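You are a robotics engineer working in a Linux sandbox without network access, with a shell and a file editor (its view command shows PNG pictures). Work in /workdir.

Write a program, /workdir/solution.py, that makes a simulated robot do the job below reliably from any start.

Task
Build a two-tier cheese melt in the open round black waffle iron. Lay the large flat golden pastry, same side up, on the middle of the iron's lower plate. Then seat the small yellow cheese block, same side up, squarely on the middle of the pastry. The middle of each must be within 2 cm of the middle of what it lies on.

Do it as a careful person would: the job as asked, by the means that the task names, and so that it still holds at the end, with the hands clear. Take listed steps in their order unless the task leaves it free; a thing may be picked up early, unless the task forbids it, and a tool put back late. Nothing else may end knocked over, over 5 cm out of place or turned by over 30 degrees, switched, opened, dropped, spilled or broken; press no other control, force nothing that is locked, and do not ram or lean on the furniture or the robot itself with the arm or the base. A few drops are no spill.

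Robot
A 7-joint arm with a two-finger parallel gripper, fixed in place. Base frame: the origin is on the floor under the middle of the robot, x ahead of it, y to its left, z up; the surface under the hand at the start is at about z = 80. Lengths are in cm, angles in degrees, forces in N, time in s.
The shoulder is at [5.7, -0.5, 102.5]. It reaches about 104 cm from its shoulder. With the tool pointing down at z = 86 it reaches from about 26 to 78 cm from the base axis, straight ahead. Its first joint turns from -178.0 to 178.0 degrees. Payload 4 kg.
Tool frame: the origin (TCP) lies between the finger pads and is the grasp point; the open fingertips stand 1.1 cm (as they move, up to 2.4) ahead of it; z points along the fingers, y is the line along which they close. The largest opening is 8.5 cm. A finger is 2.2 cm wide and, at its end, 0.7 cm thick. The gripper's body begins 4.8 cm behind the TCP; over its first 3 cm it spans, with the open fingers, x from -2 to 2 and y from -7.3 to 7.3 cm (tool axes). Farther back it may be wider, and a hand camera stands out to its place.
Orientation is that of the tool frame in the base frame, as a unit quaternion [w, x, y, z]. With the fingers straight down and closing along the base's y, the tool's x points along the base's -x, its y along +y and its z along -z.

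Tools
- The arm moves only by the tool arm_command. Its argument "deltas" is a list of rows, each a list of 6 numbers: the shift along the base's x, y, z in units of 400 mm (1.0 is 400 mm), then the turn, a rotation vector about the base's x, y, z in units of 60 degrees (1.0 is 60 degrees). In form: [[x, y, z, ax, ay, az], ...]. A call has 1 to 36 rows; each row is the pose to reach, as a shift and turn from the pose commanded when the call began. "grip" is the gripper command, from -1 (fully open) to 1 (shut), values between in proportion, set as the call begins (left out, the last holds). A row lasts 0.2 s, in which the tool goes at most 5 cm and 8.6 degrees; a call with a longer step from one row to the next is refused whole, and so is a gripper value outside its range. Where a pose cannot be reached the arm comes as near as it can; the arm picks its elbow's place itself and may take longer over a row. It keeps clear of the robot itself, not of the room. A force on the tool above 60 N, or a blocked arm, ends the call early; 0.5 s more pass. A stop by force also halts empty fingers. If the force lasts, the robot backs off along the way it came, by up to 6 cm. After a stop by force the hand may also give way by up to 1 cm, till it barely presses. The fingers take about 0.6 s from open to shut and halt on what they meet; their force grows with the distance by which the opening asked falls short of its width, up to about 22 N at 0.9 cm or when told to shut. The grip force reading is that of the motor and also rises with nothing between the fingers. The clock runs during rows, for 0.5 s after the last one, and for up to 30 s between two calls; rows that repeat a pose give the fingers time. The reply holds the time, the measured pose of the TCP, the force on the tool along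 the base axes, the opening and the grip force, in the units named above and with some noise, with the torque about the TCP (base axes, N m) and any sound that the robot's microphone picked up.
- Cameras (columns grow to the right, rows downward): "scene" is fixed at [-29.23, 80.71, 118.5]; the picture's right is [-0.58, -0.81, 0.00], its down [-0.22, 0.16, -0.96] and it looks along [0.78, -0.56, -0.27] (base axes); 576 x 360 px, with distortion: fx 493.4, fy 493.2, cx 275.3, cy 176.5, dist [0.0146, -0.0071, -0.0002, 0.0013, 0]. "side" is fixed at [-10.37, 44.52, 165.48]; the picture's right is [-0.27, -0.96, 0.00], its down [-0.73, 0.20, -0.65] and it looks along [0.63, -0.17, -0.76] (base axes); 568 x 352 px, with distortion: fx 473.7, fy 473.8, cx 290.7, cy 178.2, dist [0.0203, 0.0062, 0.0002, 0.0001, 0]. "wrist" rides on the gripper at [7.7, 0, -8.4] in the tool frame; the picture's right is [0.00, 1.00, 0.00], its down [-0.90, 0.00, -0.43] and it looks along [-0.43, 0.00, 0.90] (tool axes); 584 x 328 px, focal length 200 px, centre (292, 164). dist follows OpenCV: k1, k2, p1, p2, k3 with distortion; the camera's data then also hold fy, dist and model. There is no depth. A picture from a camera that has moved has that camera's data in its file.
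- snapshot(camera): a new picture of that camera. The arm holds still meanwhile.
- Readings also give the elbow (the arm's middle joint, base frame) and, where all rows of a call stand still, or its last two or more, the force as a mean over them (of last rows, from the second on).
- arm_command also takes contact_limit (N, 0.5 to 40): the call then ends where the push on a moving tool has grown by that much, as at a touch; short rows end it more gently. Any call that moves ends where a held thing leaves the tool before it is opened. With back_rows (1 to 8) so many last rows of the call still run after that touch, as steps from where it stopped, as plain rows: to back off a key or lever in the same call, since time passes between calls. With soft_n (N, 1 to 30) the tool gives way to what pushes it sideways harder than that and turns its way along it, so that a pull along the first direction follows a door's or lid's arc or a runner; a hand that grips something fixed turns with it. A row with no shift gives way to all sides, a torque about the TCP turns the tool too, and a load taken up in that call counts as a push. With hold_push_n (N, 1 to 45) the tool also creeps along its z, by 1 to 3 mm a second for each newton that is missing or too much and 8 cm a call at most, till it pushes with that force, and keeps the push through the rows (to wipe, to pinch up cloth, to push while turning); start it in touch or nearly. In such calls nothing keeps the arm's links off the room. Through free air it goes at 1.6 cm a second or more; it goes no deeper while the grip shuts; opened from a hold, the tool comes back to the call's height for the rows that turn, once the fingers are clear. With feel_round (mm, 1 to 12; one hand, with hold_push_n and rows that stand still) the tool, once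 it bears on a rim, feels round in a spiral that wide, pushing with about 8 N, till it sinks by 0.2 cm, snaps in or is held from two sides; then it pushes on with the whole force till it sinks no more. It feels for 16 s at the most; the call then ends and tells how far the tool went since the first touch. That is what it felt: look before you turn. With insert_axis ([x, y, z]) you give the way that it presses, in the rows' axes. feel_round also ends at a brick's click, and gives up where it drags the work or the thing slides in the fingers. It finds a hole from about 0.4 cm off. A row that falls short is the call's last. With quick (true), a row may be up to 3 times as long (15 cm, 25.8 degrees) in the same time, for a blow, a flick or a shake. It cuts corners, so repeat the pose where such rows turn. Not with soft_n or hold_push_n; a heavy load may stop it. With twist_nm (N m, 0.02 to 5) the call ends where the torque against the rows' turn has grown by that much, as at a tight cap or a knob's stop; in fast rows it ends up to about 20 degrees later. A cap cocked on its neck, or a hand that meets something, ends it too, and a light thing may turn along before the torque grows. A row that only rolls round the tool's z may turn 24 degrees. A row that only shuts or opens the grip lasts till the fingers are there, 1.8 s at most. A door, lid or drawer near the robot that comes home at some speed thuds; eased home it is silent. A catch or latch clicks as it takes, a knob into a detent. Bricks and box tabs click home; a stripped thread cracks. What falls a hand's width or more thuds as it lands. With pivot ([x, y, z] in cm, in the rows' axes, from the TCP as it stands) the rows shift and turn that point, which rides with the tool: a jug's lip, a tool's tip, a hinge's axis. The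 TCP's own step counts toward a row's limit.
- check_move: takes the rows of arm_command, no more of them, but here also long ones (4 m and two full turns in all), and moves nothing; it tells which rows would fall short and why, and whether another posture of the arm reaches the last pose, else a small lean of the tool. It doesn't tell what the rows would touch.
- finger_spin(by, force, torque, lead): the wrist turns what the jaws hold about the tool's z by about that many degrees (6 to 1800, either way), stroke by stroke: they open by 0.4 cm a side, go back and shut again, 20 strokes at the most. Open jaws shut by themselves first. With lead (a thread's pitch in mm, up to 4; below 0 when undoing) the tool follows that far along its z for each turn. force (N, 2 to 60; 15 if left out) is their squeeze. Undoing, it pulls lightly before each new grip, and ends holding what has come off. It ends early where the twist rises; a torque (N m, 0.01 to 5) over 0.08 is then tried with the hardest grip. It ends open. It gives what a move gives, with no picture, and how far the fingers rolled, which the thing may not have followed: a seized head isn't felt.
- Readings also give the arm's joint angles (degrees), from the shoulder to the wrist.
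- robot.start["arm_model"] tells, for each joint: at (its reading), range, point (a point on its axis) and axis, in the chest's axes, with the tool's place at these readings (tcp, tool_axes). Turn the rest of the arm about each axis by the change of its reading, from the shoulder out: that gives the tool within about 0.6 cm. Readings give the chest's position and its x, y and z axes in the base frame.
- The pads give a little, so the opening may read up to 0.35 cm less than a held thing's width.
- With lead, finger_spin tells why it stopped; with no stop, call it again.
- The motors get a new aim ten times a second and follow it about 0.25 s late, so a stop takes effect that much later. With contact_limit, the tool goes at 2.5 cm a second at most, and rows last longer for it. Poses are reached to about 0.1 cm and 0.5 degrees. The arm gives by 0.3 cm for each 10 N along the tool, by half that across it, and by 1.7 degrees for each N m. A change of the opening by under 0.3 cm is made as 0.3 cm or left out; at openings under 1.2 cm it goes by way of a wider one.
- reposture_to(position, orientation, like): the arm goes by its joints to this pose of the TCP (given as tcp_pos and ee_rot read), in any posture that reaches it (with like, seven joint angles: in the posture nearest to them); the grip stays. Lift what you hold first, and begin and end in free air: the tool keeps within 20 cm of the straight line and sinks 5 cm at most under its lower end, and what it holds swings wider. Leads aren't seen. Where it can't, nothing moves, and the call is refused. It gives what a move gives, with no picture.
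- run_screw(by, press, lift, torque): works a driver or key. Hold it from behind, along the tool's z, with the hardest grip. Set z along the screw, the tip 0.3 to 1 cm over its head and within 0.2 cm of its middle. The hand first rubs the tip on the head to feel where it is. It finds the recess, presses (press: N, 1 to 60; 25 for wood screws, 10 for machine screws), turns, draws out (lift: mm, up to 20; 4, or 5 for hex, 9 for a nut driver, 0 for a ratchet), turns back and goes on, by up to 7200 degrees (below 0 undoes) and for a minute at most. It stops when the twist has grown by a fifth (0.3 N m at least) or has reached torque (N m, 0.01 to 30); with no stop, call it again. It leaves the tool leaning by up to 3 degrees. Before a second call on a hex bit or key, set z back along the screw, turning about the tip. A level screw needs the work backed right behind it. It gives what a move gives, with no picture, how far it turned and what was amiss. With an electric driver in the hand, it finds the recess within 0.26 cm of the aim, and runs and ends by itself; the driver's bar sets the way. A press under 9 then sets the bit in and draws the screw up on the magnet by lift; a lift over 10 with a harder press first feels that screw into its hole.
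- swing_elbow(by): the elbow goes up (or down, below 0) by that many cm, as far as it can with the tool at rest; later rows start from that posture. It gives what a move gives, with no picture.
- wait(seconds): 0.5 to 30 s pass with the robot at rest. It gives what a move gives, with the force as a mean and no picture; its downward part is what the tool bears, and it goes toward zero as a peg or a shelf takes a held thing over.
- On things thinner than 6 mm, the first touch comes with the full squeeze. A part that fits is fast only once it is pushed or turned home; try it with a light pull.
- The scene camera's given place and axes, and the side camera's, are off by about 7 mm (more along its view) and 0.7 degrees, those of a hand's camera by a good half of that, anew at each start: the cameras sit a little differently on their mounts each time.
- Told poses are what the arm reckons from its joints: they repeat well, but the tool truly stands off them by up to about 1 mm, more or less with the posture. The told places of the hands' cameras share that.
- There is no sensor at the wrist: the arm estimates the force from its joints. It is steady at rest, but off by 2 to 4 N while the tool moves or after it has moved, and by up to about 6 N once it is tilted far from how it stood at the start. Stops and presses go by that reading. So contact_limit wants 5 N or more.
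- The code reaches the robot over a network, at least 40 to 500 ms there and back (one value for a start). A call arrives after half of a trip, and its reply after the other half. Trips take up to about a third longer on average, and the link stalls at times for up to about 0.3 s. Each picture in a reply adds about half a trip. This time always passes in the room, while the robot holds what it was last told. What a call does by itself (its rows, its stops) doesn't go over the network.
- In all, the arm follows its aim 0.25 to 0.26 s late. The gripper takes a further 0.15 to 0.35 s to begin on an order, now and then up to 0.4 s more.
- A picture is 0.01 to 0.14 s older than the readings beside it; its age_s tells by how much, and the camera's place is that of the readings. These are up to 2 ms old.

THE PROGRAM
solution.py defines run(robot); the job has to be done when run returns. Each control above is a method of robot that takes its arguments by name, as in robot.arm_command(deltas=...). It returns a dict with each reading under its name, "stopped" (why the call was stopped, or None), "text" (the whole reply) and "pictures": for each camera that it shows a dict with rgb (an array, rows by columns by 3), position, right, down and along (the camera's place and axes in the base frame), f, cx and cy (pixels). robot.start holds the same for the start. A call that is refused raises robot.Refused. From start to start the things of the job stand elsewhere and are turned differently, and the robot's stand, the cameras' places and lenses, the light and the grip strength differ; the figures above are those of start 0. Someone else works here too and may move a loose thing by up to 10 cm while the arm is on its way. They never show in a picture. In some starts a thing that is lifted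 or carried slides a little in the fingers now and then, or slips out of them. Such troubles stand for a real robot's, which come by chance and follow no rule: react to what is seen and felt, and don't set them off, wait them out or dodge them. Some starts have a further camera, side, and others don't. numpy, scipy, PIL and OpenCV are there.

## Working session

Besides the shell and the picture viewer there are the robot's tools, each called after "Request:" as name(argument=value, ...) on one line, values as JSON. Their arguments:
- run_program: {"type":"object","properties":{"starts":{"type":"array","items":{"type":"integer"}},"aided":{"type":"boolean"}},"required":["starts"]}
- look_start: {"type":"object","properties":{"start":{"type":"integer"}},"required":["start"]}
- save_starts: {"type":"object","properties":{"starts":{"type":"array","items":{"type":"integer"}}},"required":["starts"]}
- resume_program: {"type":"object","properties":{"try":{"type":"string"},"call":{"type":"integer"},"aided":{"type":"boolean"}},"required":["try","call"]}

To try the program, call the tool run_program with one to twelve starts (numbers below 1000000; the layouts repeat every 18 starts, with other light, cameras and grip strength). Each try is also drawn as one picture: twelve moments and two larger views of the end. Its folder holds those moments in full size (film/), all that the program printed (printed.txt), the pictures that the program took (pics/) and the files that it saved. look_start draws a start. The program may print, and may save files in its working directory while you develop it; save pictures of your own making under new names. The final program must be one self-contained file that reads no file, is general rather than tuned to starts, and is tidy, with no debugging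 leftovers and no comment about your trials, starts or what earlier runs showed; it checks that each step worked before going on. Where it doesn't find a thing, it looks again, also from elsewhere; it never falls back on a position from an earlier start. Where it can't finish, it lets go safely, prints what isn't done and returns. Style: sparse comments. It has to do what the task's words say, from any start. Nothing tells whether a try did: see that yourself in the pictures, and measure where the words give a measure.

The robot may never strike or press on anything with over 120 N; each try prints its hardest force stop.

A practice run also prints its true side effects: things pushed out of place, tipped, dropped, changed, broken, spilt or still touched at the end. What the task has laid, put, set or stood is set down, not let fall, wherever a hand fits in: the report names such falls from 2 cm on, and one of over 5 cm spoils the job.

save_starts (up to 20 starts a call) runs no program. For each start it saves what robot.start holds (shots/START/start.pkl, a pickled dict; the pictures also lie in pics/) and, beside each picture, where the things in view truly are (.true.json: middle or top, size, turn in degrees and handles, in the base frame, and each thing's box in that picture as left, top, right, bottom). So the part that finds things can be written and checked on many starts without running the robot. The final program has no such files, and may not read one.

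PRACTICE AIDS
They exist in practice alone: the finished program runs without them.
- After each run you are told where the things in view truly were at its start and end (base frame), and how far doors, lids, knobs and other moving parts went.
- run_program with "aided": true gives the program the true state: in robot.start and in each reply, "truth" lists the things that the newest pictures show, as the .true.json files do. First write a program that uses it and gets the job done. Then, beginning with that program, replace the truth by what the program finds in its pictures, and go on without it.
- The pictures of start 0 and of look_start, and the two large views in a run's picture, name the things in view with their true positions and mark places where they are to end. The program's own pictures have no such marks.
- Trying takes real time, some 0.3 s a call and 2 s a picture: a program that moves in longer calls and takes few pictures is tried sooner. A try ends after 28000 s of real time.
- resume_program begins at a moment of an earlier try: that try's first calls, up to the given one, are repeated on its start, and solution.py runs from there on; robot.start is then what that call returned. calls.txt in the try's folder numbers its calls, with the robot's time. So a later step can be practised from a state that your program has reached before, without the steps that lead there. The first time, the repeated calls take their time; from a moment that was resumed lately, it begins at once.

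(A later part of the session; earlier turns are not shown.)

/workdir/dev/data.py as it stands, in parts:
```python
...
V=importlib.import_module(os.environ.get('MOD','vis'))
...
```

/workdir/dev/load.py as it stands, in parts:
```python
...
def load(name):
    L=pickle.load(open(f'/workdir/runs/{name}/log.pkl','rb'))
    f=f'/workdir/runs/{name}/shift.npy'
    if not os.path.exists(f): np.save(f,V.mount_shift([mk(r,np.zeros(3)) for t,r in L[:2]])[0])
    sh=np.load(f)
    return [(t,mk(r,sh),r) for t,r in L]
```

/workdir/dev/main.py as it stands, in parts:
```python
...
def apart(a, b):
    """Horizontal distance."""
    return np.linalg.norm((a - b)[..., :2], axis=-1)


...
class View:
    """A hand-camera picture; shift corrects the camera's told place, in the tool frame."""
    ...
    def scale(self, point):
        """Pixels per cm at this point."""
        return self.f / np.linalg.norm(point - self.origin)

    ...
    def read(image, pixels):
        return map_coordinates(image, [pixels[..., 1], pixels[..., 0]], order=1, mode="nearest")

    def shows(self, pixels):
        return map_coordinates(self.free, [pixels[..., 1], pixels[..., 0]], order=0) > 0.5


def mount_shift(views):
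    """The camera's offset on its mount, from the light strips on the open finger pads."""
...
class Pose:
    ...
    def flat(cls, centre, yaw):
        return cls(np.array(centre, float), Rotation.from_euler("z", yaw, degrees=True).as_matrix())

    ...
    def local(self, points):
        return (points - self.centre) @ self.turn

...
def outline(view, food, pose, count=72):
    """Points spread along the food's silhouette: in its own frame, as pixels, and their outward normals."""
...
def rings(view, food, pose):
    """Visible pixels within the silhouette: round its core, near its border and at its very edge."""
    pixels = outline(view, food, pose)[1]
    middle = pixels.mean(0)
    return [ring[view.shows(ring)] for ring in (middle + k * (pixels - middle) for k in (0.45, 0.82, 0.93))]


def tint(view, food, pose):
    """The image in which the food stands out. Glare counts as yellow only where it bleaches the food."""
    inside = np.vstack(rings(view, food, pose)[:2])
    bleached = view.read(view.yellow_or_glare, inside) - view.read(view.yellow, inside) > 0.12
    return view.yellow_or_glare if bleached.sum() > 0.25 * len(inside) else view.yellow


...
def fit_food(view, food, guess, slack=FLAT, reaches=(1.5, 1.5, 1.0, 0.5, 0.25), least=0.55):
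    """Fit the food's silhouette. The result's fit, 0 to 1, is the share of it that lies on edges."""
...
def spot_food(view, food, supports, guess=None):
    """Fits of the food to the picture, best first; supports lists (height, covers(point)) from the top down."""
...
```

```bash
cd /workdir && python3 - <<'E'
import cv2, numpy as np
d='runs/056_start5019/pics/'
ids=['000','002','006','044','047','049','052','054','057','060','063','066']
ims=[]
for i in ids:
    im=cv2.imread(d+i+'_wrist.png'); cv2.putText(im,i,(5,20),0,0.7,(0,0,255),2); ims.append(im)
cv2.imwrite('dev/a.png',np.vstack([np.hstack(ims[k:k+3]) for k in range(0,12,3)]))
E
cat dev/wrap.py; cat dev/load.py; cat dev/data.py; cat dev/ev_all.py; cat runs/056_start5019/pics/002_wrist.json
```

```text
# ---- development wrapper
import pickle as _pk, traceback as _tb
_run = run
def _log(*a): print(*a, file=open('log.txt', 'a'))
class _Spy:
    def __init__(s, r): s._r = r; s.start = r.start; s.Refused = r.Refused; s.L = [('start', r.start)]; s.last = r.start
    def __getattr__(s, n):
        def f(**k):
            r = getattr(s._r, n)(**k)
            who = [x.name for x in _tb.extract_stack()[:-1] if x.name not in ('look', 'move', 'f')][-1]
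            if n == 'snapshot': s.L.append((who, {**s.last, **r})); _log('  pic', len(s.L) - 1, who)
            else:
                s.last = {a: b for a, b in r.items() if a != 'pictures'}
                _log(who, r['time'], r['tcp_pos'], 'F', r['contact_force'], 'o', r['opening'], r['grasp_force'], 'j', [round(j) for j in r['joint angles']], 'el', [round(j) for j in r['elbow']], (r['stopped'] or '')[:60], 'REACH' if 'out of reach' in r['text'] else '')
            return r
        return f
def _trace(o, name, fmt):
    g = o[name] if isinstance(o, dict) else getattr(o, name)
    def h(*a, **k):
        r = g(*a, **k); _log('   ', name, fmt(r, a)); return r
    o.__setitem__(name, h) if isinstance(o, dict) else setattr(o, name, h)
_p = lambda p: p and f'{p.centre.round(2)} yaw {p.yaw:.1f} tilt {np.degrees(np.arccos(min(1, p.turn[2, 2]))):.0f} fit {p.fit:.2f}'
_trace(Job, 'spot', lambda r, a: f'{a[1].name} {_p(r)}')
_trace(globals(), 'spot_held', lambda r, a: _p(r))
_trace(Job, 'check_hold', lambda r, a: f'sag {a[0].hold.sag:.2f} off {a[0].hold.hanging.centre-a[0].hold.gripped.centre}')
_trace(Job, 'sees_goal', lambda r, a: r)
_trace(globals(), 'refine_iron', lambda r, a: r)
_trace(Job, 'choose_grasp', lambda r, a: r)
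_trace(globals(), 'spot_pail', lambda r, a: r)
_trace(globals(), 'mount_shift', lambda r, a: r)
def run(robot):
    np.set_printoptions(precision=2, suppress=True)
    s = _Spy(robot)
    try: _run(s)
    finally: _pk.dump(s.L, open('log.pkl', 'wb'))
import os; os.environ['MOD']='main'
from data import *
import re
def load(name):
    L=pickle.load(open(f'/workdir/runs/{name}/log.pkl','rb'))
    f=f'/workdir/runs/{name}/shift.npy'
    if not os.path.exists(f): np.save(f,V.mount_shift([mk(r,np.zeros(3)) for t,r in L[:2]])[0])
    sh=np.load(f)
    return [(t,mk(r,sh),r) for t,r in L]
import pickle,glob,sys,numpy as np,os,importlib
from scipy.spatial.transform import Rotation as Rot
sys.path[:0]=['/workdir/dev','/workdir']
V=importlib.import_module(os.environ.get('MOD','vis'))
def mk(r,shift):
    q=r['ee_rot']; return V.View(r['pictures']['wrist'],np.array(r['tcp_pos']),Rot.from_quat([*q[1:],q[0]]).as_matrix(),r['opening'],shift)
def runs(pats=('runs/005*','runs/008*')):
    for d in sorted(sum((glob.glob('/workdir/'+p) for p in pats),[])):
        L=pickle.load(open(d+'/log.pkl','rb'))
        f=d+'/shift.npy'
        if not os.path.exists(f): np.save(f,V.mount_shift([mk(r,np.zeros(3)) for t,r in L[:3]])[0])
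        sh=np.load(f); T={}; out=[]
        for t,r in L:
            T={**T,**{a['name']:a for a in r.get('truth') or []}}
            out.append((t,mk(r,sh),T,r))
        yield d.split('/')[-1],sh,out
import os; os.environ['MOD']=os.environ.get('MOD','main')
from data import *
import json,time,collections
from multiprocessing import Pool
N={'cheese pastry':V.PASTRY,'yellow cheese block':V.CHEESE}
def one(d):
    n=int(d.split('/')[-1]); r=pickle.load(open(d+'/start.pkl','rb')); v=mk(r,np.zeros(3)); out=[]
    T={t['name']:t for t in json.load(open(d+'/pics/000_wrist.true.json'))['things']}
    pail=np.array(T['olives pail']['centre']) if 'olives pail' in T else None
    for nm,f in N.items():
        t0=time.time()
        ps=V.spot_food(v,f,[(80,lambda q:V.apart(q,V.SHOULDER)<100 and q[0]>12)]); dt=time.time()-t0
        if hasattr(V,'behind_pail'): ps=[p for p in ps if not V.behind_pail(v,pail,p.centre)]
        c=np.array(T[nm]['centre']) if nm in T else np.array([999,999,0.])
        px=v.project(V.Pose.flat(c,T[nm]['yaw'] if nm in T else 0).place(f.shape))
        vis=v.shows(px).mean()>.9 and V.apart(c,v.origin)<1.4*(v.origin[2]-c[2])
        good=[p for p in ps if V.apart(p.centre,c)<2.5]; bad=[p for p in ps if V.apart(p.centre,c)>=2.5]
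        out.append((n,f.name[0],vis,good[0].fit if good else 0,(round(bad[0].fit,2),bad[0].centre.round(0)) if bad else None,dt))
    return out
if __name__=='__main__':
    R=sum(Pool(os.cpu_count()).map(one,sorted(glob.glob('/workdir/shots/*'))),[])
    for k in 'pc':
        a=[r for r in R if r[1]==k]; vis=[r for r in a if r[2]]
        print(k,'visible',len(vis),'missed',[r[0] for r in vis if not r[3]],'low',[(r[0],round(r[3],2)) for r in vis if 0<r[3]<.75],'median fit',np.median([r[3] for r in vis]).round(2),'time',max(r[5] for r in a))
        print('  false',[(r[0],r[4],round(r[3],2)) for r in a if r[4]])
{"position": [25.27, 34.94, 124.42], "right": [-0.0028, 1.0, 0.0003], "down": [0.9022, 0.0024, 0.4313], "along": [0.4313, 0.0014, -0.9022], "f": 200.1, "cx": 292.0, "cy": 164.0, "age_s": 0.02}
```

View /workdir/dev/a.png

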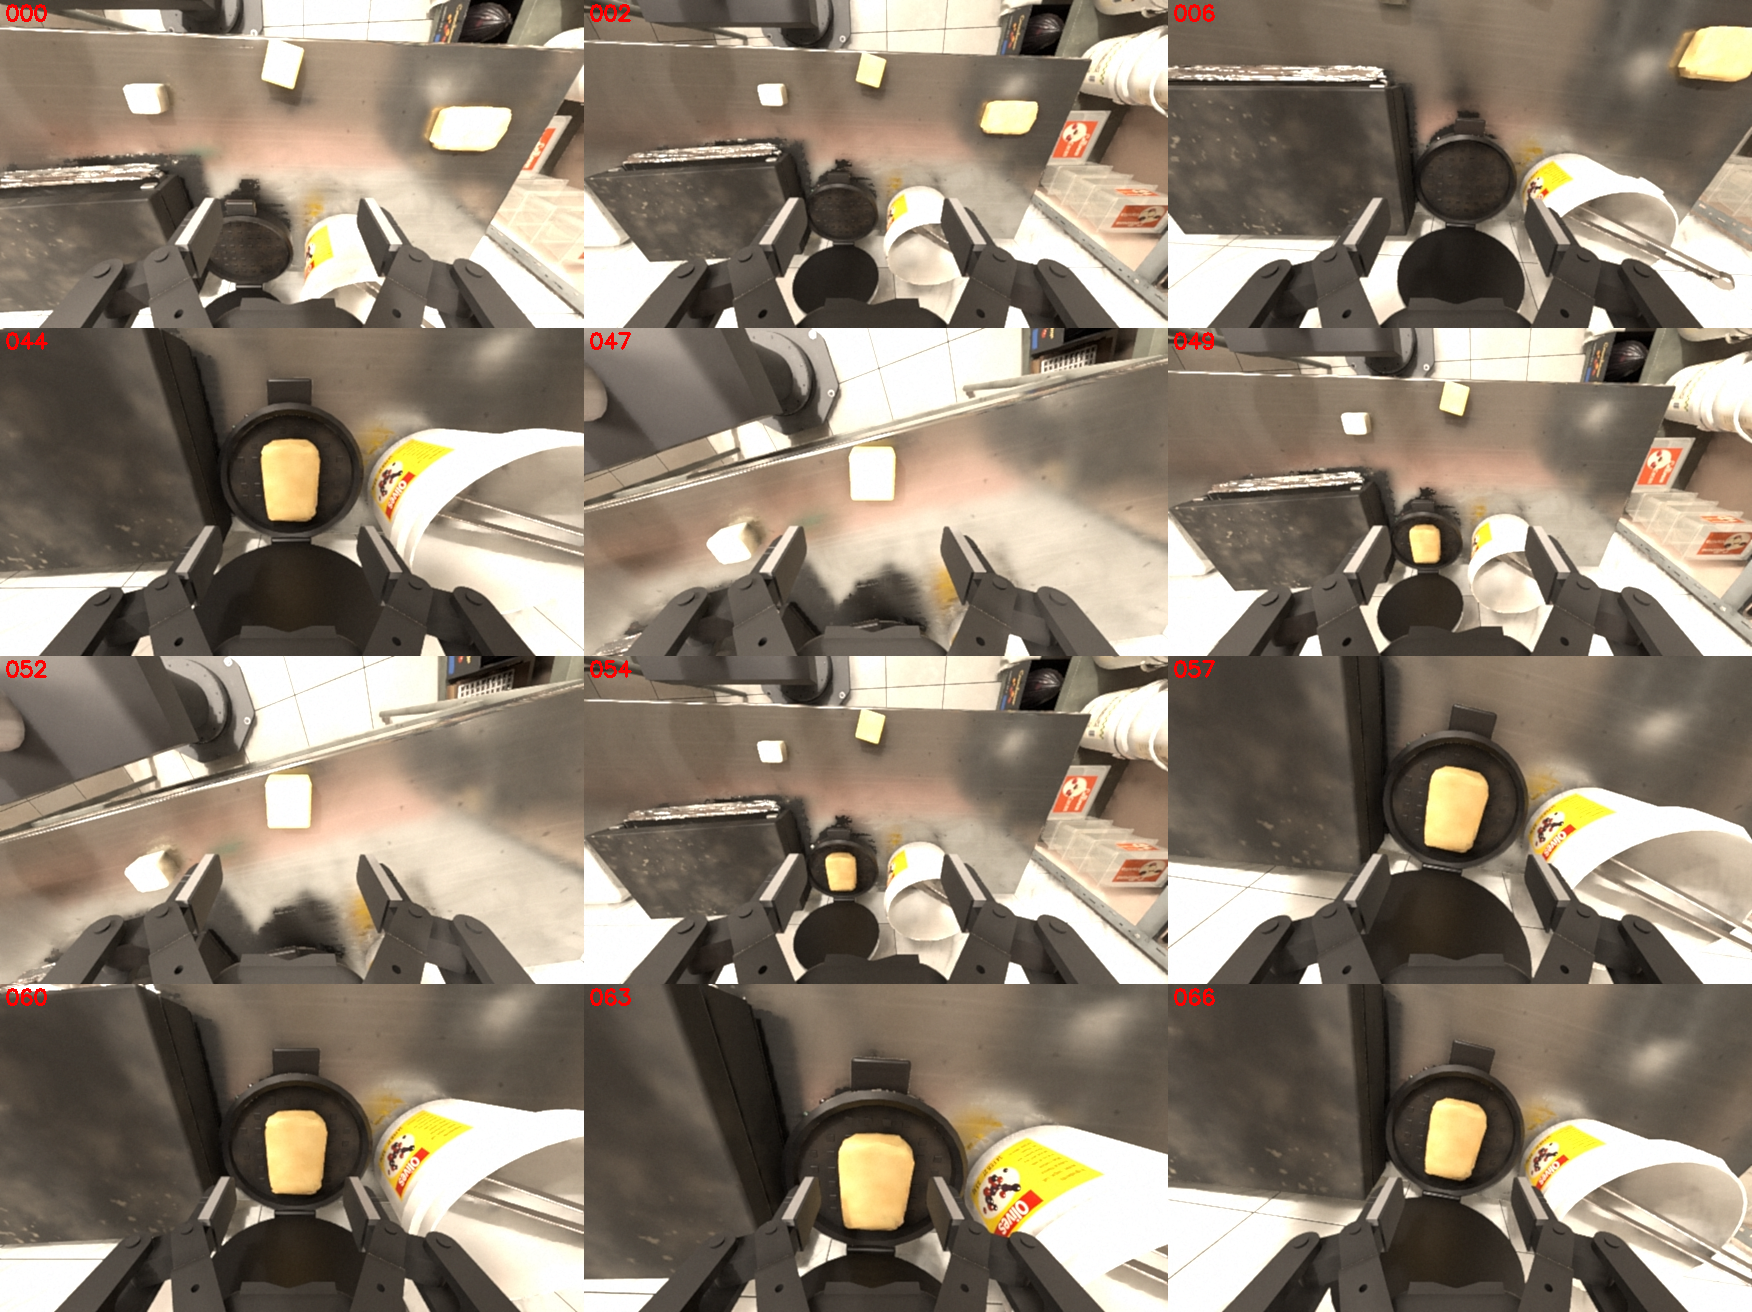

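```bash
cd /workdir && cat > dev/frompics.py <<'E'
import os; os.environ['MOD']=os.environ.get('MOD','main')
from data import *
import json, cv2
_s=pickle.load(open('/workdir/shots/0/start.pkl','rb'))
_q=_s['ee_rot']; _T=Rot.from_quat([*_q[1:],_q[0]]).as_matrix(); _p=_s['pictures']['wrist']
_A=np.array([_p[k] for k in ('right','down','along')])@_T
_O=(np.array(_p['position'])-np.array(_s['tcp_pos']))@_T
def pic(run,i,shift=np.zeros(3),opening=8.5):
    b=f'/workdir/runs/{run}/pics/{i:03d}_wrist'
    p=json.load(open(b+'.json')); p['rgb']=cv2.imread(b+'.png')[...,::-1].copy()
    T=np.array([p[k] for k in ('right','down','along')]).T@_A
    v=V.View(p,np.array(p['position'])-T@_O,T,opening,shift); v.rgb=p['rgb']; return v
E
cat > dev/q2.py <<'E'
from frompics import *
np.set_printoptions(precision=2,suppress=True)
R='056_start5019'
sh,sc=V.mount_shift([pic(R,0),pic(R,2)]); print(sh,sc)
truth=V.Pose.flat([25.4,34.2,81.75],164)
pastry=V.Pose.flat([58.7,26.5,85.2],0)
sup=[(86.2,lambda p:(np.abs(pastry.local(p)[:2])<[5.3,3.4]).all()),(84.1,lambda p:V.apart(p,pastry.centre)<7),(80,lambda q:V.apart(q,V.SHOULDER)<100 and q[0]>12)]
for i in (0,2,44,47,49,52,54,57,60,63,66,69):
    v=pic(R,i,sh)
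    ps=V.spot_food(v,V.CHEESE,sup,truth)
    print(i,v.tcp,[(p.centre,round(p.tilt),round(p.fit,2)) for p in ps[:3]])
    if i in (0,47,52):
        p=V.fit_food(v,V.CHEESE,truth)
        core,b,e=V.rings(v,V.CHEESE,p)
        print('   fit',p.centre,p.yaw,p.fit,'glare img',V.tint(v,V.CHEESE,p) is not v.yellow,'y85',np.percentile(v.read(v.yellow,np.vstack([b,e])),[50,85,95]),'orange',np.median(v.read(v.orange,b)))
        px=V.outline(v,V.CHEESE,p)[1]; m=px.mean(0)
        print('   by ring',[(k,np.percentile(v.read(v.yellow,m+k*(px-m)),[25,50,85]).round(2)) for k in (0.8,0.9,0.95,1.0,1.05,1.1,1.2)])
v=pic(R,47,sh)
cv2.imwrite('/workdir/dev/b.png',np.hstack([cv2.resize(v.rgb[95:195,240:340,::-1],None,fx=6,fy=6,interpolation=0),cv2.resize(v.rgb[165:265,95:195,::-1],None,fx=6,fy=6,interpolation=0)]))
E
cd dev && python3 q2.py
```

```text
[ 0.24  0.18 -0.42] 0.918478
0 [ 33.76  35.41 103.79] [(array([25.38, 34.47, 81.75]), 0, np.float64(0.8)), (array([60.05, 41.59, 81.75]), 0, np.float64(0.74)), (array([60.04, 41.6 , 81.75]), 0, np.float64(0.74))]
   fit [25.64 34.4  81.75] 163.76676411778615 0.0 glare img True y85 [-0.    0.12  0.2 ] orange 0.077885956
   by ring [(0.8, array([-0.05, -0.03,  0.06])), (0.9, array([-0.05,  0.01,  0.14])), (0.95, array([-0.04,  0.08,  0.21])), (1.0, array([-0.03,  0.08,  0.22])), (1.05, array([-0.03,  0.08,  0.15])), (1.1, array([-0.04,  0.05,  0.1 ])), (1.2, array([0.04, 0.06, 0.07]))]
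2 [ 32.95  35.   115.98] [(array([25.77, 34.41, 81.75]), 0, np.float64(0.95)), (array([25.69, 34.1 , 81.75]), 0, np.float64(0.8))]
44 [ 56.45  26.62 100.  ] [(array([55.41, 26.82, 92.31]), 12, np.float64(0.74)), (array([55.11, 26.44, 92.42]), 11, np.float64(0.7)), (array([55.14, 26.46, 90.14]), 18, np.float64(0.68))]
47 [25.81 34.35 93.5 ] []
   fit [25.46 34.27 81.75] 160.7913584452909 0.0 glare img True y85 [-0.01  0.07  0.15] orange 0.069145784
   by ring [(0.8, array([-0.04, -0.03, -0.01])), (0.9, array([-0.02,  0.01,  0.09])), (0.95, array([0.02, 0.05, 0.13])), (1.0, array([0.04, 0.1 , 0.17])), (1.05, array([0.07, 0.1 , 0.16])), (1.1, array([0.07, 0.08, 0.18])), (1.2, array([0.05, 0.06, 0.08]))]
49 [ 33.    35.05 115.96] [(array([25.76, 34.39, 81.75]), 0, np.float64(0.95)), (array([25.76, 34.39, 81.75]), 0, np.float64(0.95)), (array([56.77, 26.57, 87.95]), 0, np.float64(0.91))]
52 [25.76 34.36 93.57] []
   fit [25.42 34.32 81.75] 161.6588795045073 0.0 glare img True y85 [0.   0.09 0.15] orange 0.06929961
   by ring [(0.8, array([-0.04, -0.03,  0.  ])), (0.9, array([-0.02,  0.01,  0.12])), (0.95, array([0.02, 0.06, 0.16])), (1.0, array([0.04, 0.1 , 0.18])), (1.05, array([0.07, 0.11, 0.18])), (1.1, array([0.07, 0.09, 0.15])), (1.2, array([0.05, 0.06, 0.08]))]
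54 [ 32.94  35.05 116.05] [(array([25.76, 34.4 , 81.75]), 0, np.float64(0.95)), (array([25.66, 34.02, 81.75]), 0, np.float64(0.92)), (array([56.32, 26.72, 87.95]), 0, np.float64(0.89))]
57 [56.4  26.76 99.59] [(array([55.09, 26.02, 92.15]), 7, np.float64(0.78)), (array([55.68, 26.47, 91.21]), 23, np.float64(0.67))]
60 [55.09 26.01 98.  ] [(array([54.85, 26.59, 91.61]), 12, np.float64(0.75)), (array([54.68, 26.53, 91.79]), 8, np.float64(0.74)), (array([54.75, 26.55, 91.72]), 8, np.float64(0.74))]
63 [54.24 26.4  92.95] [(array([55.67, 26.67, 88.8 ]), 46, np.float64(0.73)), (array([54.52, 26.12, 90.16]), 11, np.float64(0.71)), (array([54.18, 26.  , 90.22]), 11, np.float64(0.7))]
66 [ 55.66  26.67 100.55] []
69 [54.8  26.07 98.54] [(array([54.66, 26.41, 91.98]), 4, np.float64(0.75))]
```

View /workdir/dev/b.png

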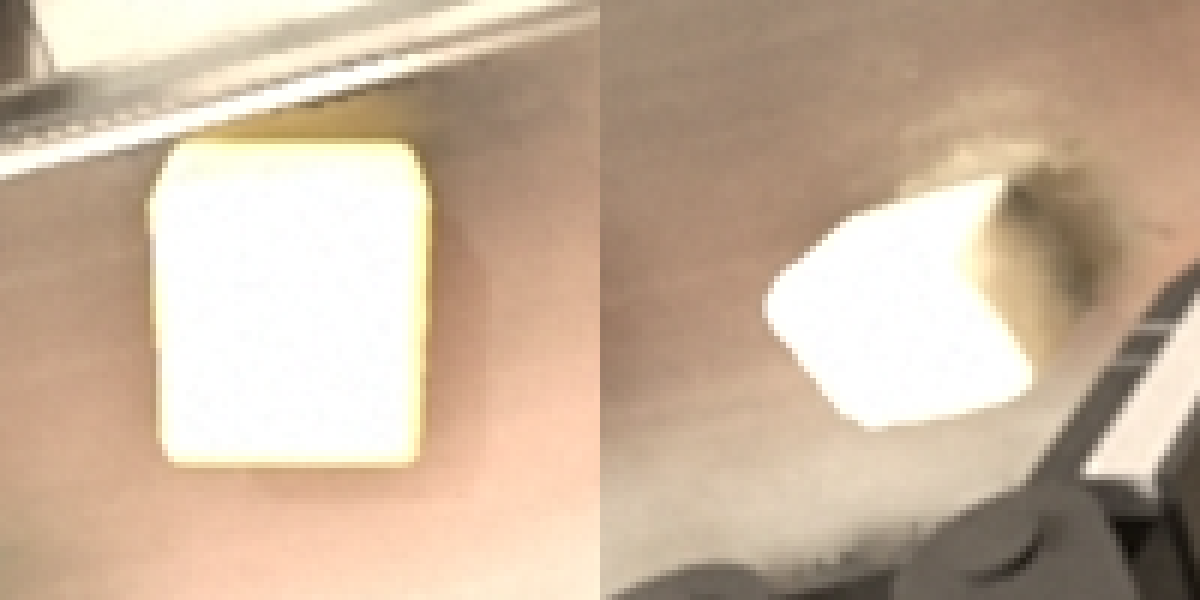

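```bash
cd /workdir && cat dev/exp_bright.py; cat dev/ev_stack.py | head -40; ls runs/*/log.pkl | wc -l; ls runs/*/log.pkl | cut -d/ -f2 | cut -d_ -f1 | uniq -c | tr '\n' ' '; nproc; python3 -c "
import json
for t in json.load(open('shots/0/pics/000_side.true.json'))['things']: print(t['name'], t.get('size'))"; cat dev/lg.sh
```

```text
import pickle
def run(robot):
    a=Arm(robot); L=[('start',robot.start)]
    T={t['name']:t for t in robot.start['truth']}
    def snap(tag):
        r=robot.snapshot(camera='wrist'); L.append((tag,{**a.reply,**r})); T.update({t['name']:t for t in r['truth']})
        print(tag,np.median(r['pictures']['wrist']['rgb']))
    snap('again'); a.rest(); snap('again')
    a.move(Stance(np.array([33,35,116.]),0)); snap('survey')
    for name,food in (('cheese pastry',PASTRY),('yellow cheese block',CHEESE)):
        t=T[name]; p=Pose.flat(t['centre'],t['yaw'])
        g=min(grasps(food,p),key=lambda o:o[0])[1]
        for h in (11,5):
            a.move(g.raised(h)); snap(name[:6]+str(h))
        a.move(g.raised(14))
    pickle.dump(L,open('log.pkl','wb'))
import os; os.environ.setdefault('MOD','main')
from data import *
np.set_printoptions(precision=2,suppress=True,linewidth=170)
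def loadrun(name):
    L=pickle.load(open(f'/workdir/runs/{name}/log.pkl','rb')); f=f'/workdir/runs/{name}/shift.npy'
    if not os.path.exists(f): np.save(f,V.mount_shift([mk(r,np.zeros(3)) for t,r in L[:2]])[0])
    return L,np.load(f)
END={'029_start28':(63.8,21.7,-88),'029_start37':(63.8,26.5,2),'029_start39':(58.6,31.4,-88),'029_start42':(62.3,26.1,-177),'029_start45':(63.6,26.5,-89),'029_start248':(58.2,26.5,1)}
def stack():
    S=[]
    for name,sh,L in runs():
        for t,v,T,r in L:
            if t=='cplaced': c=T['yellow cheese block']; S.append((name,v,np.array(c['centre']),c['yaw']))
    for name,(x,y,yaw) in END.items():
        L,sh=loadrun(name); last=max(k for k,(t,r) in enumerate(L) if t=='check_hold')
        S+=[(f'{name}:{k}',mk(L[k][1],sh),np.array([x,y,87.95]),yaw) for k in range(last+1,min(len(L),last+16))]
    return S
def counter():
    S=[]
    for name,sh,L in runs():
        for t,v,T,r in L:
            if t in('survey','clook','cnear','cin'): c=T['yellow cheese block']; S.append((name+t,v,np.array(c['centre']),c['yaw']))
    return S
def ev(S,level,verbose=False):
    E=[];bad=[];rng=np.random.default_rng(0)
    for name,v,c,yaw in S:
        g=V.Pose.flat(c+[*rng.uniform(-1,1,2),0],yaw+rng.uniform(-5,5)); g.centre[2]=level+1.75
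        ps=V.spot_food(v,V.CHEESE,[(level,lambda q:V.apart(q,c)<5)],g)
        if not ps: bad.append((name,None)); continue
        p=ps[0]; e=(V.apart(p.centre,c),abs(p.centre[2]-c[2]),abs(V.wrap(p.yaw-yaw,90)),p.fit); E.append(e)
        if e[0]>.7 or e[1]>.5 or e[2]>8: bad.append((name,np.round(e,1).tolist()))
    E=np.array(E); print('  n',len(S),'bad',len(bad),'mean',E.mean(0),'minfit',E[:,3].min().round(2),bad if verbose or len(bad)<5 else '')
if __name__=='__main__':
    S=stack(); C=counter()
    for V.W,V.SAT in ((0,10),(1,10),(2,10),(3,10),(0,.1),(1,.1),(2,.1),(3,.1),(2,.2)):
        print(V.W,V.SAT); ev(S,86.2); ev(C,80)
118
      1 003       1 004       4 005       1 006       8 008       2 009       6 010       8 012       1 021       1 022       1 023       1 028       6 029       9 030       7 031       1 032       1 033      12 034       4 035       3 036       1 037      12 043       1 048       1 049       1 052      12 053      12 054 2
cheese pastry [11.0, 7.0, 2.2]
waffle iron plate [12.0, 12.0]
yellow cheese block [5.0, 4.5, 3.5]
party grill [40.0, 25.0, 9.2]
grill tray None
waffle iron lid None
white cheese piece [4.5, 4.0, 3.0]
waffle iron [18.8, 22.3, 6.0]
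olive tongs arm None
olives pail [18.8, 17.9, 15.0]
#!/bin/bash
cut -c1-175 /workdir/runs/$1/log.txt | sed -E 's/np.float(64|32)//g; s/stopped in row ([0-9]+): the held thing left.*/LEFT\1/; s/stopped in row ([0-9]+): the force on.*/TOUCH\1/; s/Stance\(tcp=array//; s/([0-9]\.[0-9]{2})[0-9]+/\1/g' | sed -n "${2:-1},${3:-400}p"
```

```bash
cd /workdir && grep -E "pic|spot " runs/054_start350/log.txt | head -70
```

```text
  pic 1 overviews
  pic 2 find_iron
    spot pastry [40.32 61.08 81.1 ] yaw 87.8 tilt 0 fit 0.98
    spot cheese block [40.27 21.78 81.75] yaw -145.7 tilt 0 fit 0.94
  pic 3 aim
    spot pastry [40.39 61.   81.1 ] yaw 89.4 tilt 0 fit 0.94
  pic 4 descend
    spot pastry [40.35 61.06 81.1 ] yaw 89.5 tilt 0 fit 0.97
  pic 5 descend
    spot pastry [40.31 61.12 81.1 ] yaw 89.9 tilt 0 fit 0.96
  pic 6 check_hold
  pic 7 check_hold
  pic 8 check_hold
  pic 9 check_hold
  pic 10 check_hold
  pic 11 check_hold
  pic 12 inspect
    spot pastry [63.56 26.55 85.2 ] yaw -179.6 tilt 0 fit 0.97
  pic 13 aim
    spot cheese block [40.38 21.54 81.75] yaw -143.6 tilt 0 fit 0.95
  pic 14 descend
    spot cheese block [40.37 21.52 81.75] yaw -143.8 tilt 0 fit 0.95
  pic 15 descend
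    spot cheese block [40.4  21.51 81.75] yaw -143.4 tilt 0 fit 0.94
  pic 16 check_hold
  pic 17 check_hold
  pic 18 check_hold
  pic 19 check_hold
  pic 20 check_hold
  pic 21 check_hold
  pic 22 inspect
    spot pastry [63.42 26.48 85.2 ] yaw 179.7 tilt 0 fit 0.95
    spot cheese block [63.51 26.63 87.95] yaw -89.4 tilt 0 fit 0.96
```

```bash
cd /workdir/dev && cat > ev_phantom.py <<'E'
from frompics import *
import re
from multiprocessing import Pool
np.set_printoptions(precision=2,suppress=True,linewidth=200)
def cases():
    C=[]
    for d in sorted(glob.glob('/workdir/runs/0[345][0-9]_*/log.pkl')):
        d=os.path.dirname(d)
        if not os.path.exists(d+'/log.txt'): continue
        txt=open(d+'/log.txt').read()
        m=re.search(r'mount_shift \(array\(\[(.*?)\]',txt)
        if not m or 'NOT' in open(d+'/printed.txt').read(): continue
        sh=np.array([float(x) for x in m.group(1).split(',')])
        lines=[l for l in txt.split('\n') if re.match(r'\s+(pic|spot )',l)]
        ins=[]
        for k,l in enumerate(lines):
            if l.strip().endswith('inspect') and k+1<len(lines) and 'spot pastry [' in lines[k+1]:
                g=re.search(r'\[(.*?)\] yaw (\S+)',lines[k+1]); c=[float(x) for x in g.group(1).split()]
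                if abs(c[2]-85.2)<.3: ins.append((int(l.split()[1]),c,float(g.group(2)),k+2<len(lines) and 'spot cheese block [' in lines[k+2]))
        if len(ins)>=2 and not ins[0][3] and ins[-1][3]: C.append((d,sh,ins[0],ins[-1]))
    return C
def sup(pastry):
    return [(86.2,lambda p:(np.abs(pastry.local(p)[:2])<[5.3,3.4]).all()),(84.1,lambda p:V.apart(p,pastry.centre)<7)]
def feat(v,pastry,p):
    own=V.outline(v,V.CHEESE,p)[1].astype(np.float32)
    ins=np.vstack(V.rings(v,V.CHEESE,p)[:2]); pp=np.vstack(V.rings(v,V.PASTRY,pastry)[:2])
    out=np.array([cv2.pointPolygonTest(own,tuple(q),True)<-2 for q in pp])
    if out.sum()==0: return 0,0,0
    return out.mean(), np.median(v.read(v.orange,pp[out]))-np.median(v.read(v.orange,ins)), np.median(v.read(v.grey,ins))-np.median(v.read(v.grey,pp[out]))
def one(c):
    d,sh,a,b=c; L=pickle.load(open(d+'/log.pkl','rb')); out=[]
    for kind,(k,cen,yaw,_) in (('bare',a),('stack',b)):
        v=mk(L[k][1],sh); pastry=V.Pose.flat(cen,yaw)
        ps=V.spot_food(v,V.CHEESE,sup(pastry),V.Pose.flat([*cen[:2],87.95],yaw))
        out.append((kind,d[-12:],[(p.centre,p.tilt,p.fit,feat(v,pastry,p)) for p in ps[:1]]))
    return out
if __name__=='__main__':
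    C=cases(); print(len(C)); pickle.dump(C,open('cases.pkl','wb'))
    R=sum(Pool(2).map(one,C),[])
    for kind in ('bare','stack'):
        print(kind)
        for k,d,ps in R:
            if k==kind and ps: c,t,f,ft=ps[0]; print('  ',d,c,round(t),round(f,2),np.array(ft))
    R='056_start5019'; sh=np.array([.24,.18,-.42]); pastry=V.Pose.flat([58.7,26.5,85.2],0)
    for i in (44,49,54,57,60,63,66,69,72,105,107,110,113):
        v=pic(R,i,sh)
        for p in V.spot_food(v,V.CHEESE,sup(pastry),V.Pose.flat([58.7,26.5,87.95],0))[:2]: print(i,p.centre,round(p.tilt),round(p.fit,2),np.array(feat(v,pastry,p)))
E
python3 ev_phantom.py
```

```text
66
bare
   030_start301 [55.06 26.48 87.95] 0 0.64 [0.33 0.01 0.01]
   030_start302 [55.13 26.31 87.95] 0 0.7 [ 0.33 -0.    0.01]
   030_start304 [60.12 26.49 87.95] 0 0.63 [0.33 0.01 0.03]
   030_start305 [60.34 31.47 87.95] 0 0.67 [0.33 0.02 0.11]
   030_start306 [55.12 26.51 87.95] 0 0.62 [ 0.33 -0.    0.04]
   030_start307 [60.19 26.54 91.35] 42 0.7 [0.11 0.01 0.08]
   031_start300 [60.35 31.51 87.95] 0 0.6 [0.34 0.   0.12]
   031_start310 [65.15 21.16 87.95] 0 0.81 [0.33 0.04 0.08]
   031_start313 [57.03 21.29 87.95] 0 0.78 [0.37 0.01 0.03]
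   031_start314 [60.29 26.56 87.95] 0 0.61 [0.33 0.01 0.07]
   034_start315 [60.16 26.22 87.95] 0 0.68 [0.35 0.01 0.05]
   034_start316 [60.21 21.52 91.82] 10 0.67 [ 0.06 -0.02 -0.11]
   034_start317 [55.27 26.55 87.95] 0 0.66 [0.33 0.01 0.01]
   034_start318 [60.21 31.42 87.95] 0 0.65 [0.33 0.02 0.1 ]
   034_start319 [55.2  26.41 87.95] 0 0.66 [ 0.33 -0.   -0.01]
   034_start320 [54.93 26.53 87.95] 0 0.65 [ 0.33 -0.   -0.03]
   034_start321 [54.84 26.39 92.27] 13 0.67 [ 0.1  -0.    0.13]
   034_start323 [59.86 31.4  87.95] 0 0.65 [0.33 0.   0.12]
   034_start324 [55.06 26.43 87.95] 0 0.62 [ 0.35 -0.    0.04]
   034_start325 [60.   26.33 87.95] 0 0.68 [0.33 0.   0.02]
   034_start326 [60.31 26.24 87.95] 0 0.65 [0.33 0.02 0.07]
   035_start252 [54.56 26.17 90.99] 12 0.69 [0.15 0.01 0.06]
   /035_start35 [63.84 31.85 87.95] 0 0.61 [ 0.41 -0.01 -0.13]
   036_start205 [55.27 21.35 87.95] 0 0.66 [0.33 0.01 0.08]
   036_start252 [59.21 26.15 87.95] 0 0.6 [ 0.46 -0.   -0.07]
   036_start322 [64.   26.52 87.95] 0 0.62 [ 0.41 -0.01 -0.07]
   43_start1010 [60.27 26.17 87.95] 0 0.64 [0.33 0.01 0.05]
   43_start1030 [65.14 21.68 87.95] 0 0.64 [0.35 0.01 0.13]
   43_start1044 [58.7  26.33 87.95] 0 0.65 [ 0.4  -0.01  0.  ]
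   43_start1070 [60.16 26.63 87.95] 0 0.65 [0.34 0.01 0.06]
   43_start1096 [64.24 26.52 87.95] 0 0.62 [ 0.4  -0.01 -0.06]
   043_start327 [59.02 31.63 87.95] 0 0.63 [ 0.39 -0.02 -0.12]
   043_start328 [64.93 21.15 92.31] 9 0.7 [0.06 0.01 0.28]
   043_start329 [60.04 26.34 87.95] 0 0.64 [0.34 0.01 0.04]
   043_start332 [64.11 26.4  87.95] 0 0.65 [ 0.39 -0.01 -0.06]
   043_start333 [60.13 26.41 87.95] 0 0.7 [0.33 0.01 0.06]
   053_start333 [62.83 27.74 87.95] 0 0.72 [ 0.37 -0.   -0.15]
   053_start334 [61.29 19.9  87.95] 0 0.66 [0.35 0.02 0.01]
   053_start335 [56.98 26.47 87.95] 0 0.62 [ 0.42 -0.01 -0.04]
   053_start336 [63.47 33.2  87.95] 0 0.65 [0.44 0.01 0.13]
   053_start337 [58.04 27.69 87.95] 0 0.67 [ 0.35 -0.02 -0.15]
   053_start338 [58.   27.89 87.95] 0 0.69 [ 0.42 -0.01 -0.17]
   053_start339 [56.15 24.54 87.95] 0 0.68 [0.43 0.01 0.21]
   053_start340 [63.84 26.45 87.95] 0 0.64 [ 0.38 -0.01 -0.08]
   053_start341 [63.24 33.11 87.95] 0 0.65 [0.42 0.01 0.1 ]
   053_start342 [59.06 26.5  87.95] 0 0.68 [ 0.39 -0.   -0.04]
   053_start343 [60.42 26.37 87.95] 0 0.65 [0.33 0.01 0.06]
   054_start344 [60.13 26.23 87.95] 0 0.64 [0.33 0.01 0.07]
   054_start345 [55.37 31.44 87.95] 0 0.74 [0.32 0.02 0.09]
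   054_start346 [65.01 21.37 92.05] 17 0.67 [0.07 0.02 0.1 ]
   054_start347 [59.48 26.25 90.14] 13 0.68 [0.3  0.01 0.06]
   054_start348 [62.95 28.05 87.95] 0 0.66 [ 0.44 -0.01 -0.19]
   054_start350 [63.79 26.44 87.95] 0 0.62 [ 0.38 -0.01 -0.07]
   054_start352 [63.08 22.92 87.95] 0 0.65 [ 0.42 -0.01 -0.03]
   054_start353 [58.89 26.35 87.95] 0 0.61 [ 0.38 -0.   -0.06]
   054_start354 [63.2  32.85 87.95] 0 0.66 [0.42 0.01 0.14]
   054_start355 [56.3  24.38 87.95] 0 0.66 [0.38 0.02 0.22]
stack
   030_start301 [58.43 26.3  87.95] 0 0.96 [0.43 0.01 0.15]
   030_start302 [58.11 26.32 87.95] 0 0.99 [0.33 0.01 0.11]
   030_start303 [58.89 26.19 87.95] 0 0.98 [0.44 0.01 0.06]
   030_start304 [63.41 26.84 87.95] 0 0.97 [0.42 0.01 0.03]
   030_start305 [63.54 31.35 87.95] 0 0.98 [ 0.36 -0.   -0.09]
   030_start306 [58.54 26.46 87.95] 0 0.97 [0.44 0.01 0.12]
   030_start307 [63.71 26.52 87.95] 0 0.97 [ 0.38  0.03 -0.02]
   031_start300 [63.66 31.39 87.95] 0 0.97 [ 0.36  0.   -0.04]
   031_start309 [58.7  31.57 87.95] 0 0.97 [ 0.38  0.   -0.05]
   031_start310 [68.47 21.58 87.95] 0 0.97 [ 0.35 -0.02 -0.06]
   031_start311 [63.73 26.54 87.95] 0 0.97 [ 0.38  0.01 -0.  ]
   031_start312 [63.47 26.48 87.95] 0 0.96 [0.37 0.   0.02]
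   031_start313 [58.61 21.8  87.95] 0 0.99 [ 0.44  0.02 -0.01]
   031_start314 [63.52 26.83 87.95] 0 0.99 [ 0.35  0.   -0.03]
   034_start315 [63.29 26.12 87.95] 0 0.98 [0.33 0.   0.03]
   034_start316 [63.22 21.23 87.95] 0 0.98 [ 0.35  0.   -0.03]
   034_start317 [58.57 26.89 87.95] 0 0.97 [ 0.43  0.   -0.03]
   034_start318 [63.2  31.39 87.95] 0 0.97 [0.4  0.01 0.  ]
   034_start319 [58.6  26.35 87.95] 0 0.97 [0.37 0.01 0.05]
   034_start320 [58.25 26.66 87.95] 0 0.98 [0.36 0.01 0.09]
   034_start321 [58.66 26.78 87.95] 0 0.98 [0.36 0.02 0.03]
   034_start323 [63.22 31.35 87.95] 0 0.97 [ 0.35 -0.   -0.04]
   034_start324 [58.3  26.53 87.95] 0 0.98 [0.35 0.01 0.08]
   034_start325 [63.26 26.4  87.95] 0 0.99 [0.35 0.01 0.06]
   034_start326 [63.57 26.41 87.95] 0 0.99 [0.34 0.01 0.01]
   035_start238 [68.71 21.58 87.95] 0 0.99 [ 0.35 -0.01 -0.24]
   035_start252 [58.66 26.65 87.95] 0 0.96 [0.38 0.01 0.06]
   /035_start35 [63.33 31.52 87.95] 0 0.95 [ 0.35  0.   -0.03]
   036_start205 [58.75 21.5  87.95] 0 0.98 [ 0.38  0.01 -0.01]
   036_start252 [58.6  26.5  87.95] 0 0.95 [0.35 0.01 0.07]
   036_start322 [63.58 26.69 87.95] 0 0.98 [0.37 0.   0.04]
   43_start1010 [63.48 26.57 87.95] 0 0.98 [ 0.34  0.01 -0.  ]
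   43_start1030 [68.32 21.81 87.95] 0 0.99 [ 0.35  0.   -0.1 ]
   43_start1044 [58.15 26.46 87.95] 0 0.98 [0.33 0.02 0.12]
   43_start1070 [63.58 26.93 87.95] 0 0.98 [ 0.36 -0.    0.03]
   43_start1096 [63.67 26.7  87.95] 0 0.97 [0.44 0.01 0.  ]
   043_start327 [58.58 31.56 87.95] 0 0.97 [ 0.36  0.   -0.05]
   043_start328 [68.6  21.25 87.95] 0 0.96 [ 0.36 -0.01 -0.2 ]
   043_start329 [63.28 26.68 87.95] 0 0.98 [ 0.35  0.01 -0.03]
   043_start330 [63.32 26.5  87.95] 0 0.99 [0.35 0.01 0.01]
   043_start332 [63.74 26.56 87.95] 0 0.98 [ 0.38  0.01 -0.02]
   043_start333 [63.21 26.36 87.95] 0 0.96 [0.32 0.01 0.04]
   053_start331 [58.45 21.77 87.95] 0 0.99 [0.36 0.01 0.  ]
   053_start333 [63.37 26.26 87.95] 0 0.96 [0.34 0.02 0.16]
   053_start334 [63.17 21.4  87.95] 0 0.99 [ 0.38  0.02 -0.  ]
   053_start335 [58.69 26.52 87.95] 0 0.98 [0.39 0.   0.07]
   053_start336 [63.65 31.48 87.95] 0 0.96 [0.49 0.02 0.1 ]
   053_start337 [58.72 26.39 87.95] 0 0.97 [0.49 0.02 0.04]
   053_start338 [58.46 26.23 87.95] 0 0.96 [0.47 0.02 0.09]
   053_start339 [58.77 26.54 87.95] 0 0.97 [ 0.49  0.01 -0.  ]
   053_start340 [63.58 26.51 87.95] 0 0.98 [0.35 0.01 0.04]
   053_start341 [63.53 31.53 87.95] 0 0.9 [0.49 0.04 0.08]
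   053_start342 [58.55 26.72 87.95] 0 0.97 [ 0.43  0.01 -0.02]
   053_start343 [63.92 26.58 87.95] 0 0.98 [0.38 0.01 0.02]
   054_start344 [63.34 26.56 87.95] 0 0.99 [0.34 0.   0.01]
   054_start345 [58.32 31.48 87.95] 0 0.94 [ 0.33  0.   -0.03]
   054_start346 [68.49 21.53 87.95] 0 0.98 [ 0.38  0.   -0.05]
   054_start347 [63.23 26.43 87.95] 0 0.97 [0.33 0.   0.03]
   054_start348 [63.35 26.25 87.95] 0 0.95 [0.48 0.01 0.04]
   054_start349 [58.45 21.3  87.95] 0 0.99 [ 0.35  0.01 -0.01]
   054_start350 [63.5  26.63 87.95] 0 0.96 [0.35 0.   0.04]
   054_start351 [63.21 26.19 87.95] 0 0.97 [0.38 0.02 0.11]
   054_start352 [63.48 20.95 87.95] 0 0.96 [ 0.37  0.02 -0.01]
   054_start353 [58.58 26.6  87.95] 0 0.97 [0.36 0.01 0.06]
   054_start354 [63.59 31.35 87.95] 0 0.96 [0.49 0.02 0.13]
   054_start355 [58.67 26.21 87.95] 0 0.97 [0.47 0.02 0.09]
44 [55.12 26.43 92.34] 12 0.69 [0.03 0.05 0.09]
44 [55.47 26.8  92.13] 21 0.68 [ 0.03 -0.04 -0.02]
49 [56.82 26.56 87.95] 0 0.92 [0.19 0.02 0.06]
49 [56.76 26.57 87.95] 0 0.92 [0.19 0.02 0.06]
54 [56.29 26.75 87.95] 0 0.89 [0.19 0.03 0.05]
54 [56.28 26.75 87.95] 0 0.89 [0.2  0.02 0.04]
57 [55.14 26.01 92.16] 10 0.79 [0.06 0.04 0.07]
57 [55.1  26.   92.17] 8 0.78 [0.06 0.04 0.07]
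60 [54.89 26.62 91.63] 13 0.77 [0 0 0]
60 [54.74 26.55 91.71] 8 0.75 [0 0 0]
63 [54.34 26.01 89.95] 10 0.7 [ 0.03 -0.    0.  ]
63 [54.61 26.17 89.94] 9 0.69 [0 0 0]
66 [55.5  26.07 91.55] 8 0.69 [ 0.15  0.   -0.01]
66 [57.93 26.1  87.95] 0 0.61 [ 0.24  0.02 -0.01]
69 [54.66 26.4  91.98] 4 0.75 [0 0 0]
69 [54.77 26.62 91.97] 14 0.75 [0 0 0]
72 [54.83 26.81 90.04] 2 0.71 [0 0 0]
72 [56.28 26.59 87.95] 0 0.71 [0.19 0.03 0.05]
105 [54.7  26.85 92.4 ] 8 0.76 [0 0 0]
105 [54.75 26.88 92.33] 11 0.76 [0 0 0]
107 [54.69 27.23 90.92] 4 0.74 [0 0 0]
107 [54.95 27.26 89.84] 24 0.7 [0.07 0.04 0.07]
113 [54.54 26.44 92.06] 11 0.76 [0 0 0]
113 [54.57 26.45 91.96] 12 0.75 [0 0 0]
```

```bash
cd /workdir/dev && cat > ev_phantom2.py <<'E'
from ev_phantom import *
def own(v,pastry,p):
    img=V.tint(v,V.CHEESE,p)-2*v.orange
    _,px,n=V.outline(v,V.CHEESE,p)
    border=V.outline(v,V.PASTRY,pastry)[1].astype(np.float32)
    dist=np.array([cv2.pointPolygonTest(border,tuple(q),True) for q in px])
    res=[]
    for m in (0.5,0.8):
        away=(np.abs(dist)>1.5+m*v.scale(p.centre))&v.shows(px)
        offs=np.arange(-1.5,1.6,.5)[:,None,None]
        fall=(v.read(img,px+(offs-1.5)*n)-v.read(img,px+(offs+1.5)*n)).max(0)
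        res+=[away.mean(),np.median(fall[away]) if away.any() else 0,(away&(fall>0.06)).mean()]
    return np.array(res)
def one(c):
    d,sh,a,b=c; L=pickle.load(open(d+'/log.pkl','rb')); out=[]
    for kind,(k,cen,yaw,_) in (('bare',a),('stack',b)):
        v=mk(L[k][1],sh); pastry=V.Pose.flat(cen,yaw)
        ps=V.spot_food(v,V.CHEESE,sup(pastry),V.Pose.flat([*cen[:2],87.95],yaw))
        out+=[(kind,d[-12:],p.fit,own(v,pastry,p)) for p in (ps if kind=='bare' else ps[:1])]
    return out
if __name__=='__main__':
    R=sum(Pool(2).map(one,pickle.load(open('cases.pkl','rb'))),[])
    for kind in ('bare','stack'):
        A=np.array([[f,*x] for k,d,f,x in R if k==kind]); print(kind,len(A)); print(np.percentile(A,[0,2,10,50,90,98,100],axis=0))
    R='056_start5019'; sh=np.array([.24,.18,-.42]); pastry=V.Pose.flat([58.7,26.5,85.2],0)
    for i in (44,49,54,57,60,63,66,69,72,105,107,110,113):
        v=pic(R,i,sh)
        for p in V.spot_food(v,V.CHEESE,sup(pastry),V.Pose.flat([58.7,26.5,87.95],0))[:2]: print(i,p.centre,round(p.tilt),round(p.fit,2),own(v,pastry,p))
E
python3 ev_phantom2.py
```

```text
bare 255
[[ 0.6   0.15 -0.    0.    0.   -0.    0.  ]
 [ 0.6   0.18  0.    0.    0.14  0.    0.  ]
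 [ 0.61  0.22  0.    0.    0.18  0.    0.  ]
 [ 0.64  0.24  0.01  0.    0.21  0.01  0.  ]
 [ 0.69  0.35  0.02  0.01  0.24  0.02  0.  ]
 [ 0.75  0.59  0.04  0.18  0.43  0.04  0.11]
 [ 0.81  0.74  0.06  0.31  0.58  0.06  0.21]]
stack 66
[[0.9  0.28 0.08 0.26 0.21 0.08 0.21]
 [0.94 0.28 0.08 0.26 0.22 0.08 0.21]
 [0.96 0.28 0.09 0.28 0.22 0.08 0.22]
 [0.97 0.49 0.11 0.49 0.25 0.11 0.25]
 [0.99 0.85 0.14 0.85 0.72 0.13 0.72]
 [0.99 0.87 0.21 0.87 0.81 0.2  0.81]
 [0.99 0.88 0.22 0.88 0.81 0.21 0.81]]
44 [55.12 26.43 92.34] 12 0.69 [0.14 0.04 0.06 0.   0.   0.  ]
44 [55.47 26.8  92.13] 21 0.68 [0.17 0.05 0.04 0.   0.   0.  ]
49 [56.82 26.56 87.95] 0 0.92 [0.6  0.1  0.49 0.31 0.07 0.19]
49 [56.76 26.57 87.95] 0 0.92 [0.62 0.11 0.53 0.33 0.07 0.24]
54 [56.29 26.75 87.95] 0 0.89 [0.56 0.08 0.33 0.42 0.08 0.25]
54 [56.28 26.75 87.95] 0 0.89 [0.56 0.09 0.33 0.43 0.09 0.26]
57 [55.14 26.01 92.16] 10 0.79 [0.15 0.06 0.08 0.   0.   0.  ]
57 [55.1  26.   92.17] 8 0.78 [0.15 0.07 0.08 0.   0.   0.  ]
60 [54.89 26.62 91.63] 13 0.77 [0.07 0.08 0.06 0.   0.   0.  ]
60 [54.74 26.55 91.71] 8 0.75 [0.11 0.06 0.06 0.   0.   0.  ]
63 [54.34 26.01 89.95] 10 0.7 [0.28 0.03 0.04 0.08 0.01 0.  ]
63 [54.61 26.17 89.94] 9 0.69 [0. 0. 0. 0. 0. 0.]
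66 [55.5  26.07 91.55] 8 0.69 [0.35 0.05 0.15 0.18 0.07 0.11]
66 [57.93 26.1  87.95] 0 0.61 [0.54 0.02 0.14 0.39 0.02 0.08]
69 [54.66 26.4  91.98] 4 0.75 [0.03 0.1  0.03 0.   0.   0.  ]
69 [54.77 26.62 91.97] 14 0.75 [0.06 0.07 0.03 0.   0.   0.  ]
72 [54.83 26.81 90.04] 2 0.71 [0. 0. 0. 0. 0. 0.]
72 [56.28 26.59 87.95] 0 0.71 [0.51 0.06 0.26 0.26 0.03 0.1 ]
105 [54.7  26.85 92.4 ] 8 0.76 [0. 0. 0. 0. 0. 0.]
105 [54.75 26.88 92.33] 11 0.76 [0. 0. 0. 0. 0. 0.]
107 [54.69 27.23 90.92] 4 0.74 [0. 0. 0. 0. 0. 0.]
107 [54.95 27.26 89.84] 24 0.7 [0.36 0.04 0.11 0.07 0.05 0.03]
113 [54.54 26.44 92.06] 11 0.76 [0.07 0.1  0.07 0.   0.   0.  ]
113 [54.57 26.45 91.96] 12 0.75 [0.08 0.1  0.08 0.   0.   0.  ]
```

```bash
cd /workdir && python3 - <<'E'
import pickle,cv2,numpy as np
C=pickle.load(open('dev/cases.pkl','rb'))
ims=[]
for d,sh,a,b in C[::6][:10]:
    L=pickle.load(open(d+'/log.pkl','rb'))
    ims.append(cv2.resize(L[b[0]][1]['pictures']['wrist']['rgb'][70:220,217:367,::-1],None,fx=2,fy=2))
cv2.imwrite('dev/c.png',np.vstack([np.hstack(ims[:5]),np.hstack(ims[5:10])]))
E
```

```text
(no output)
```

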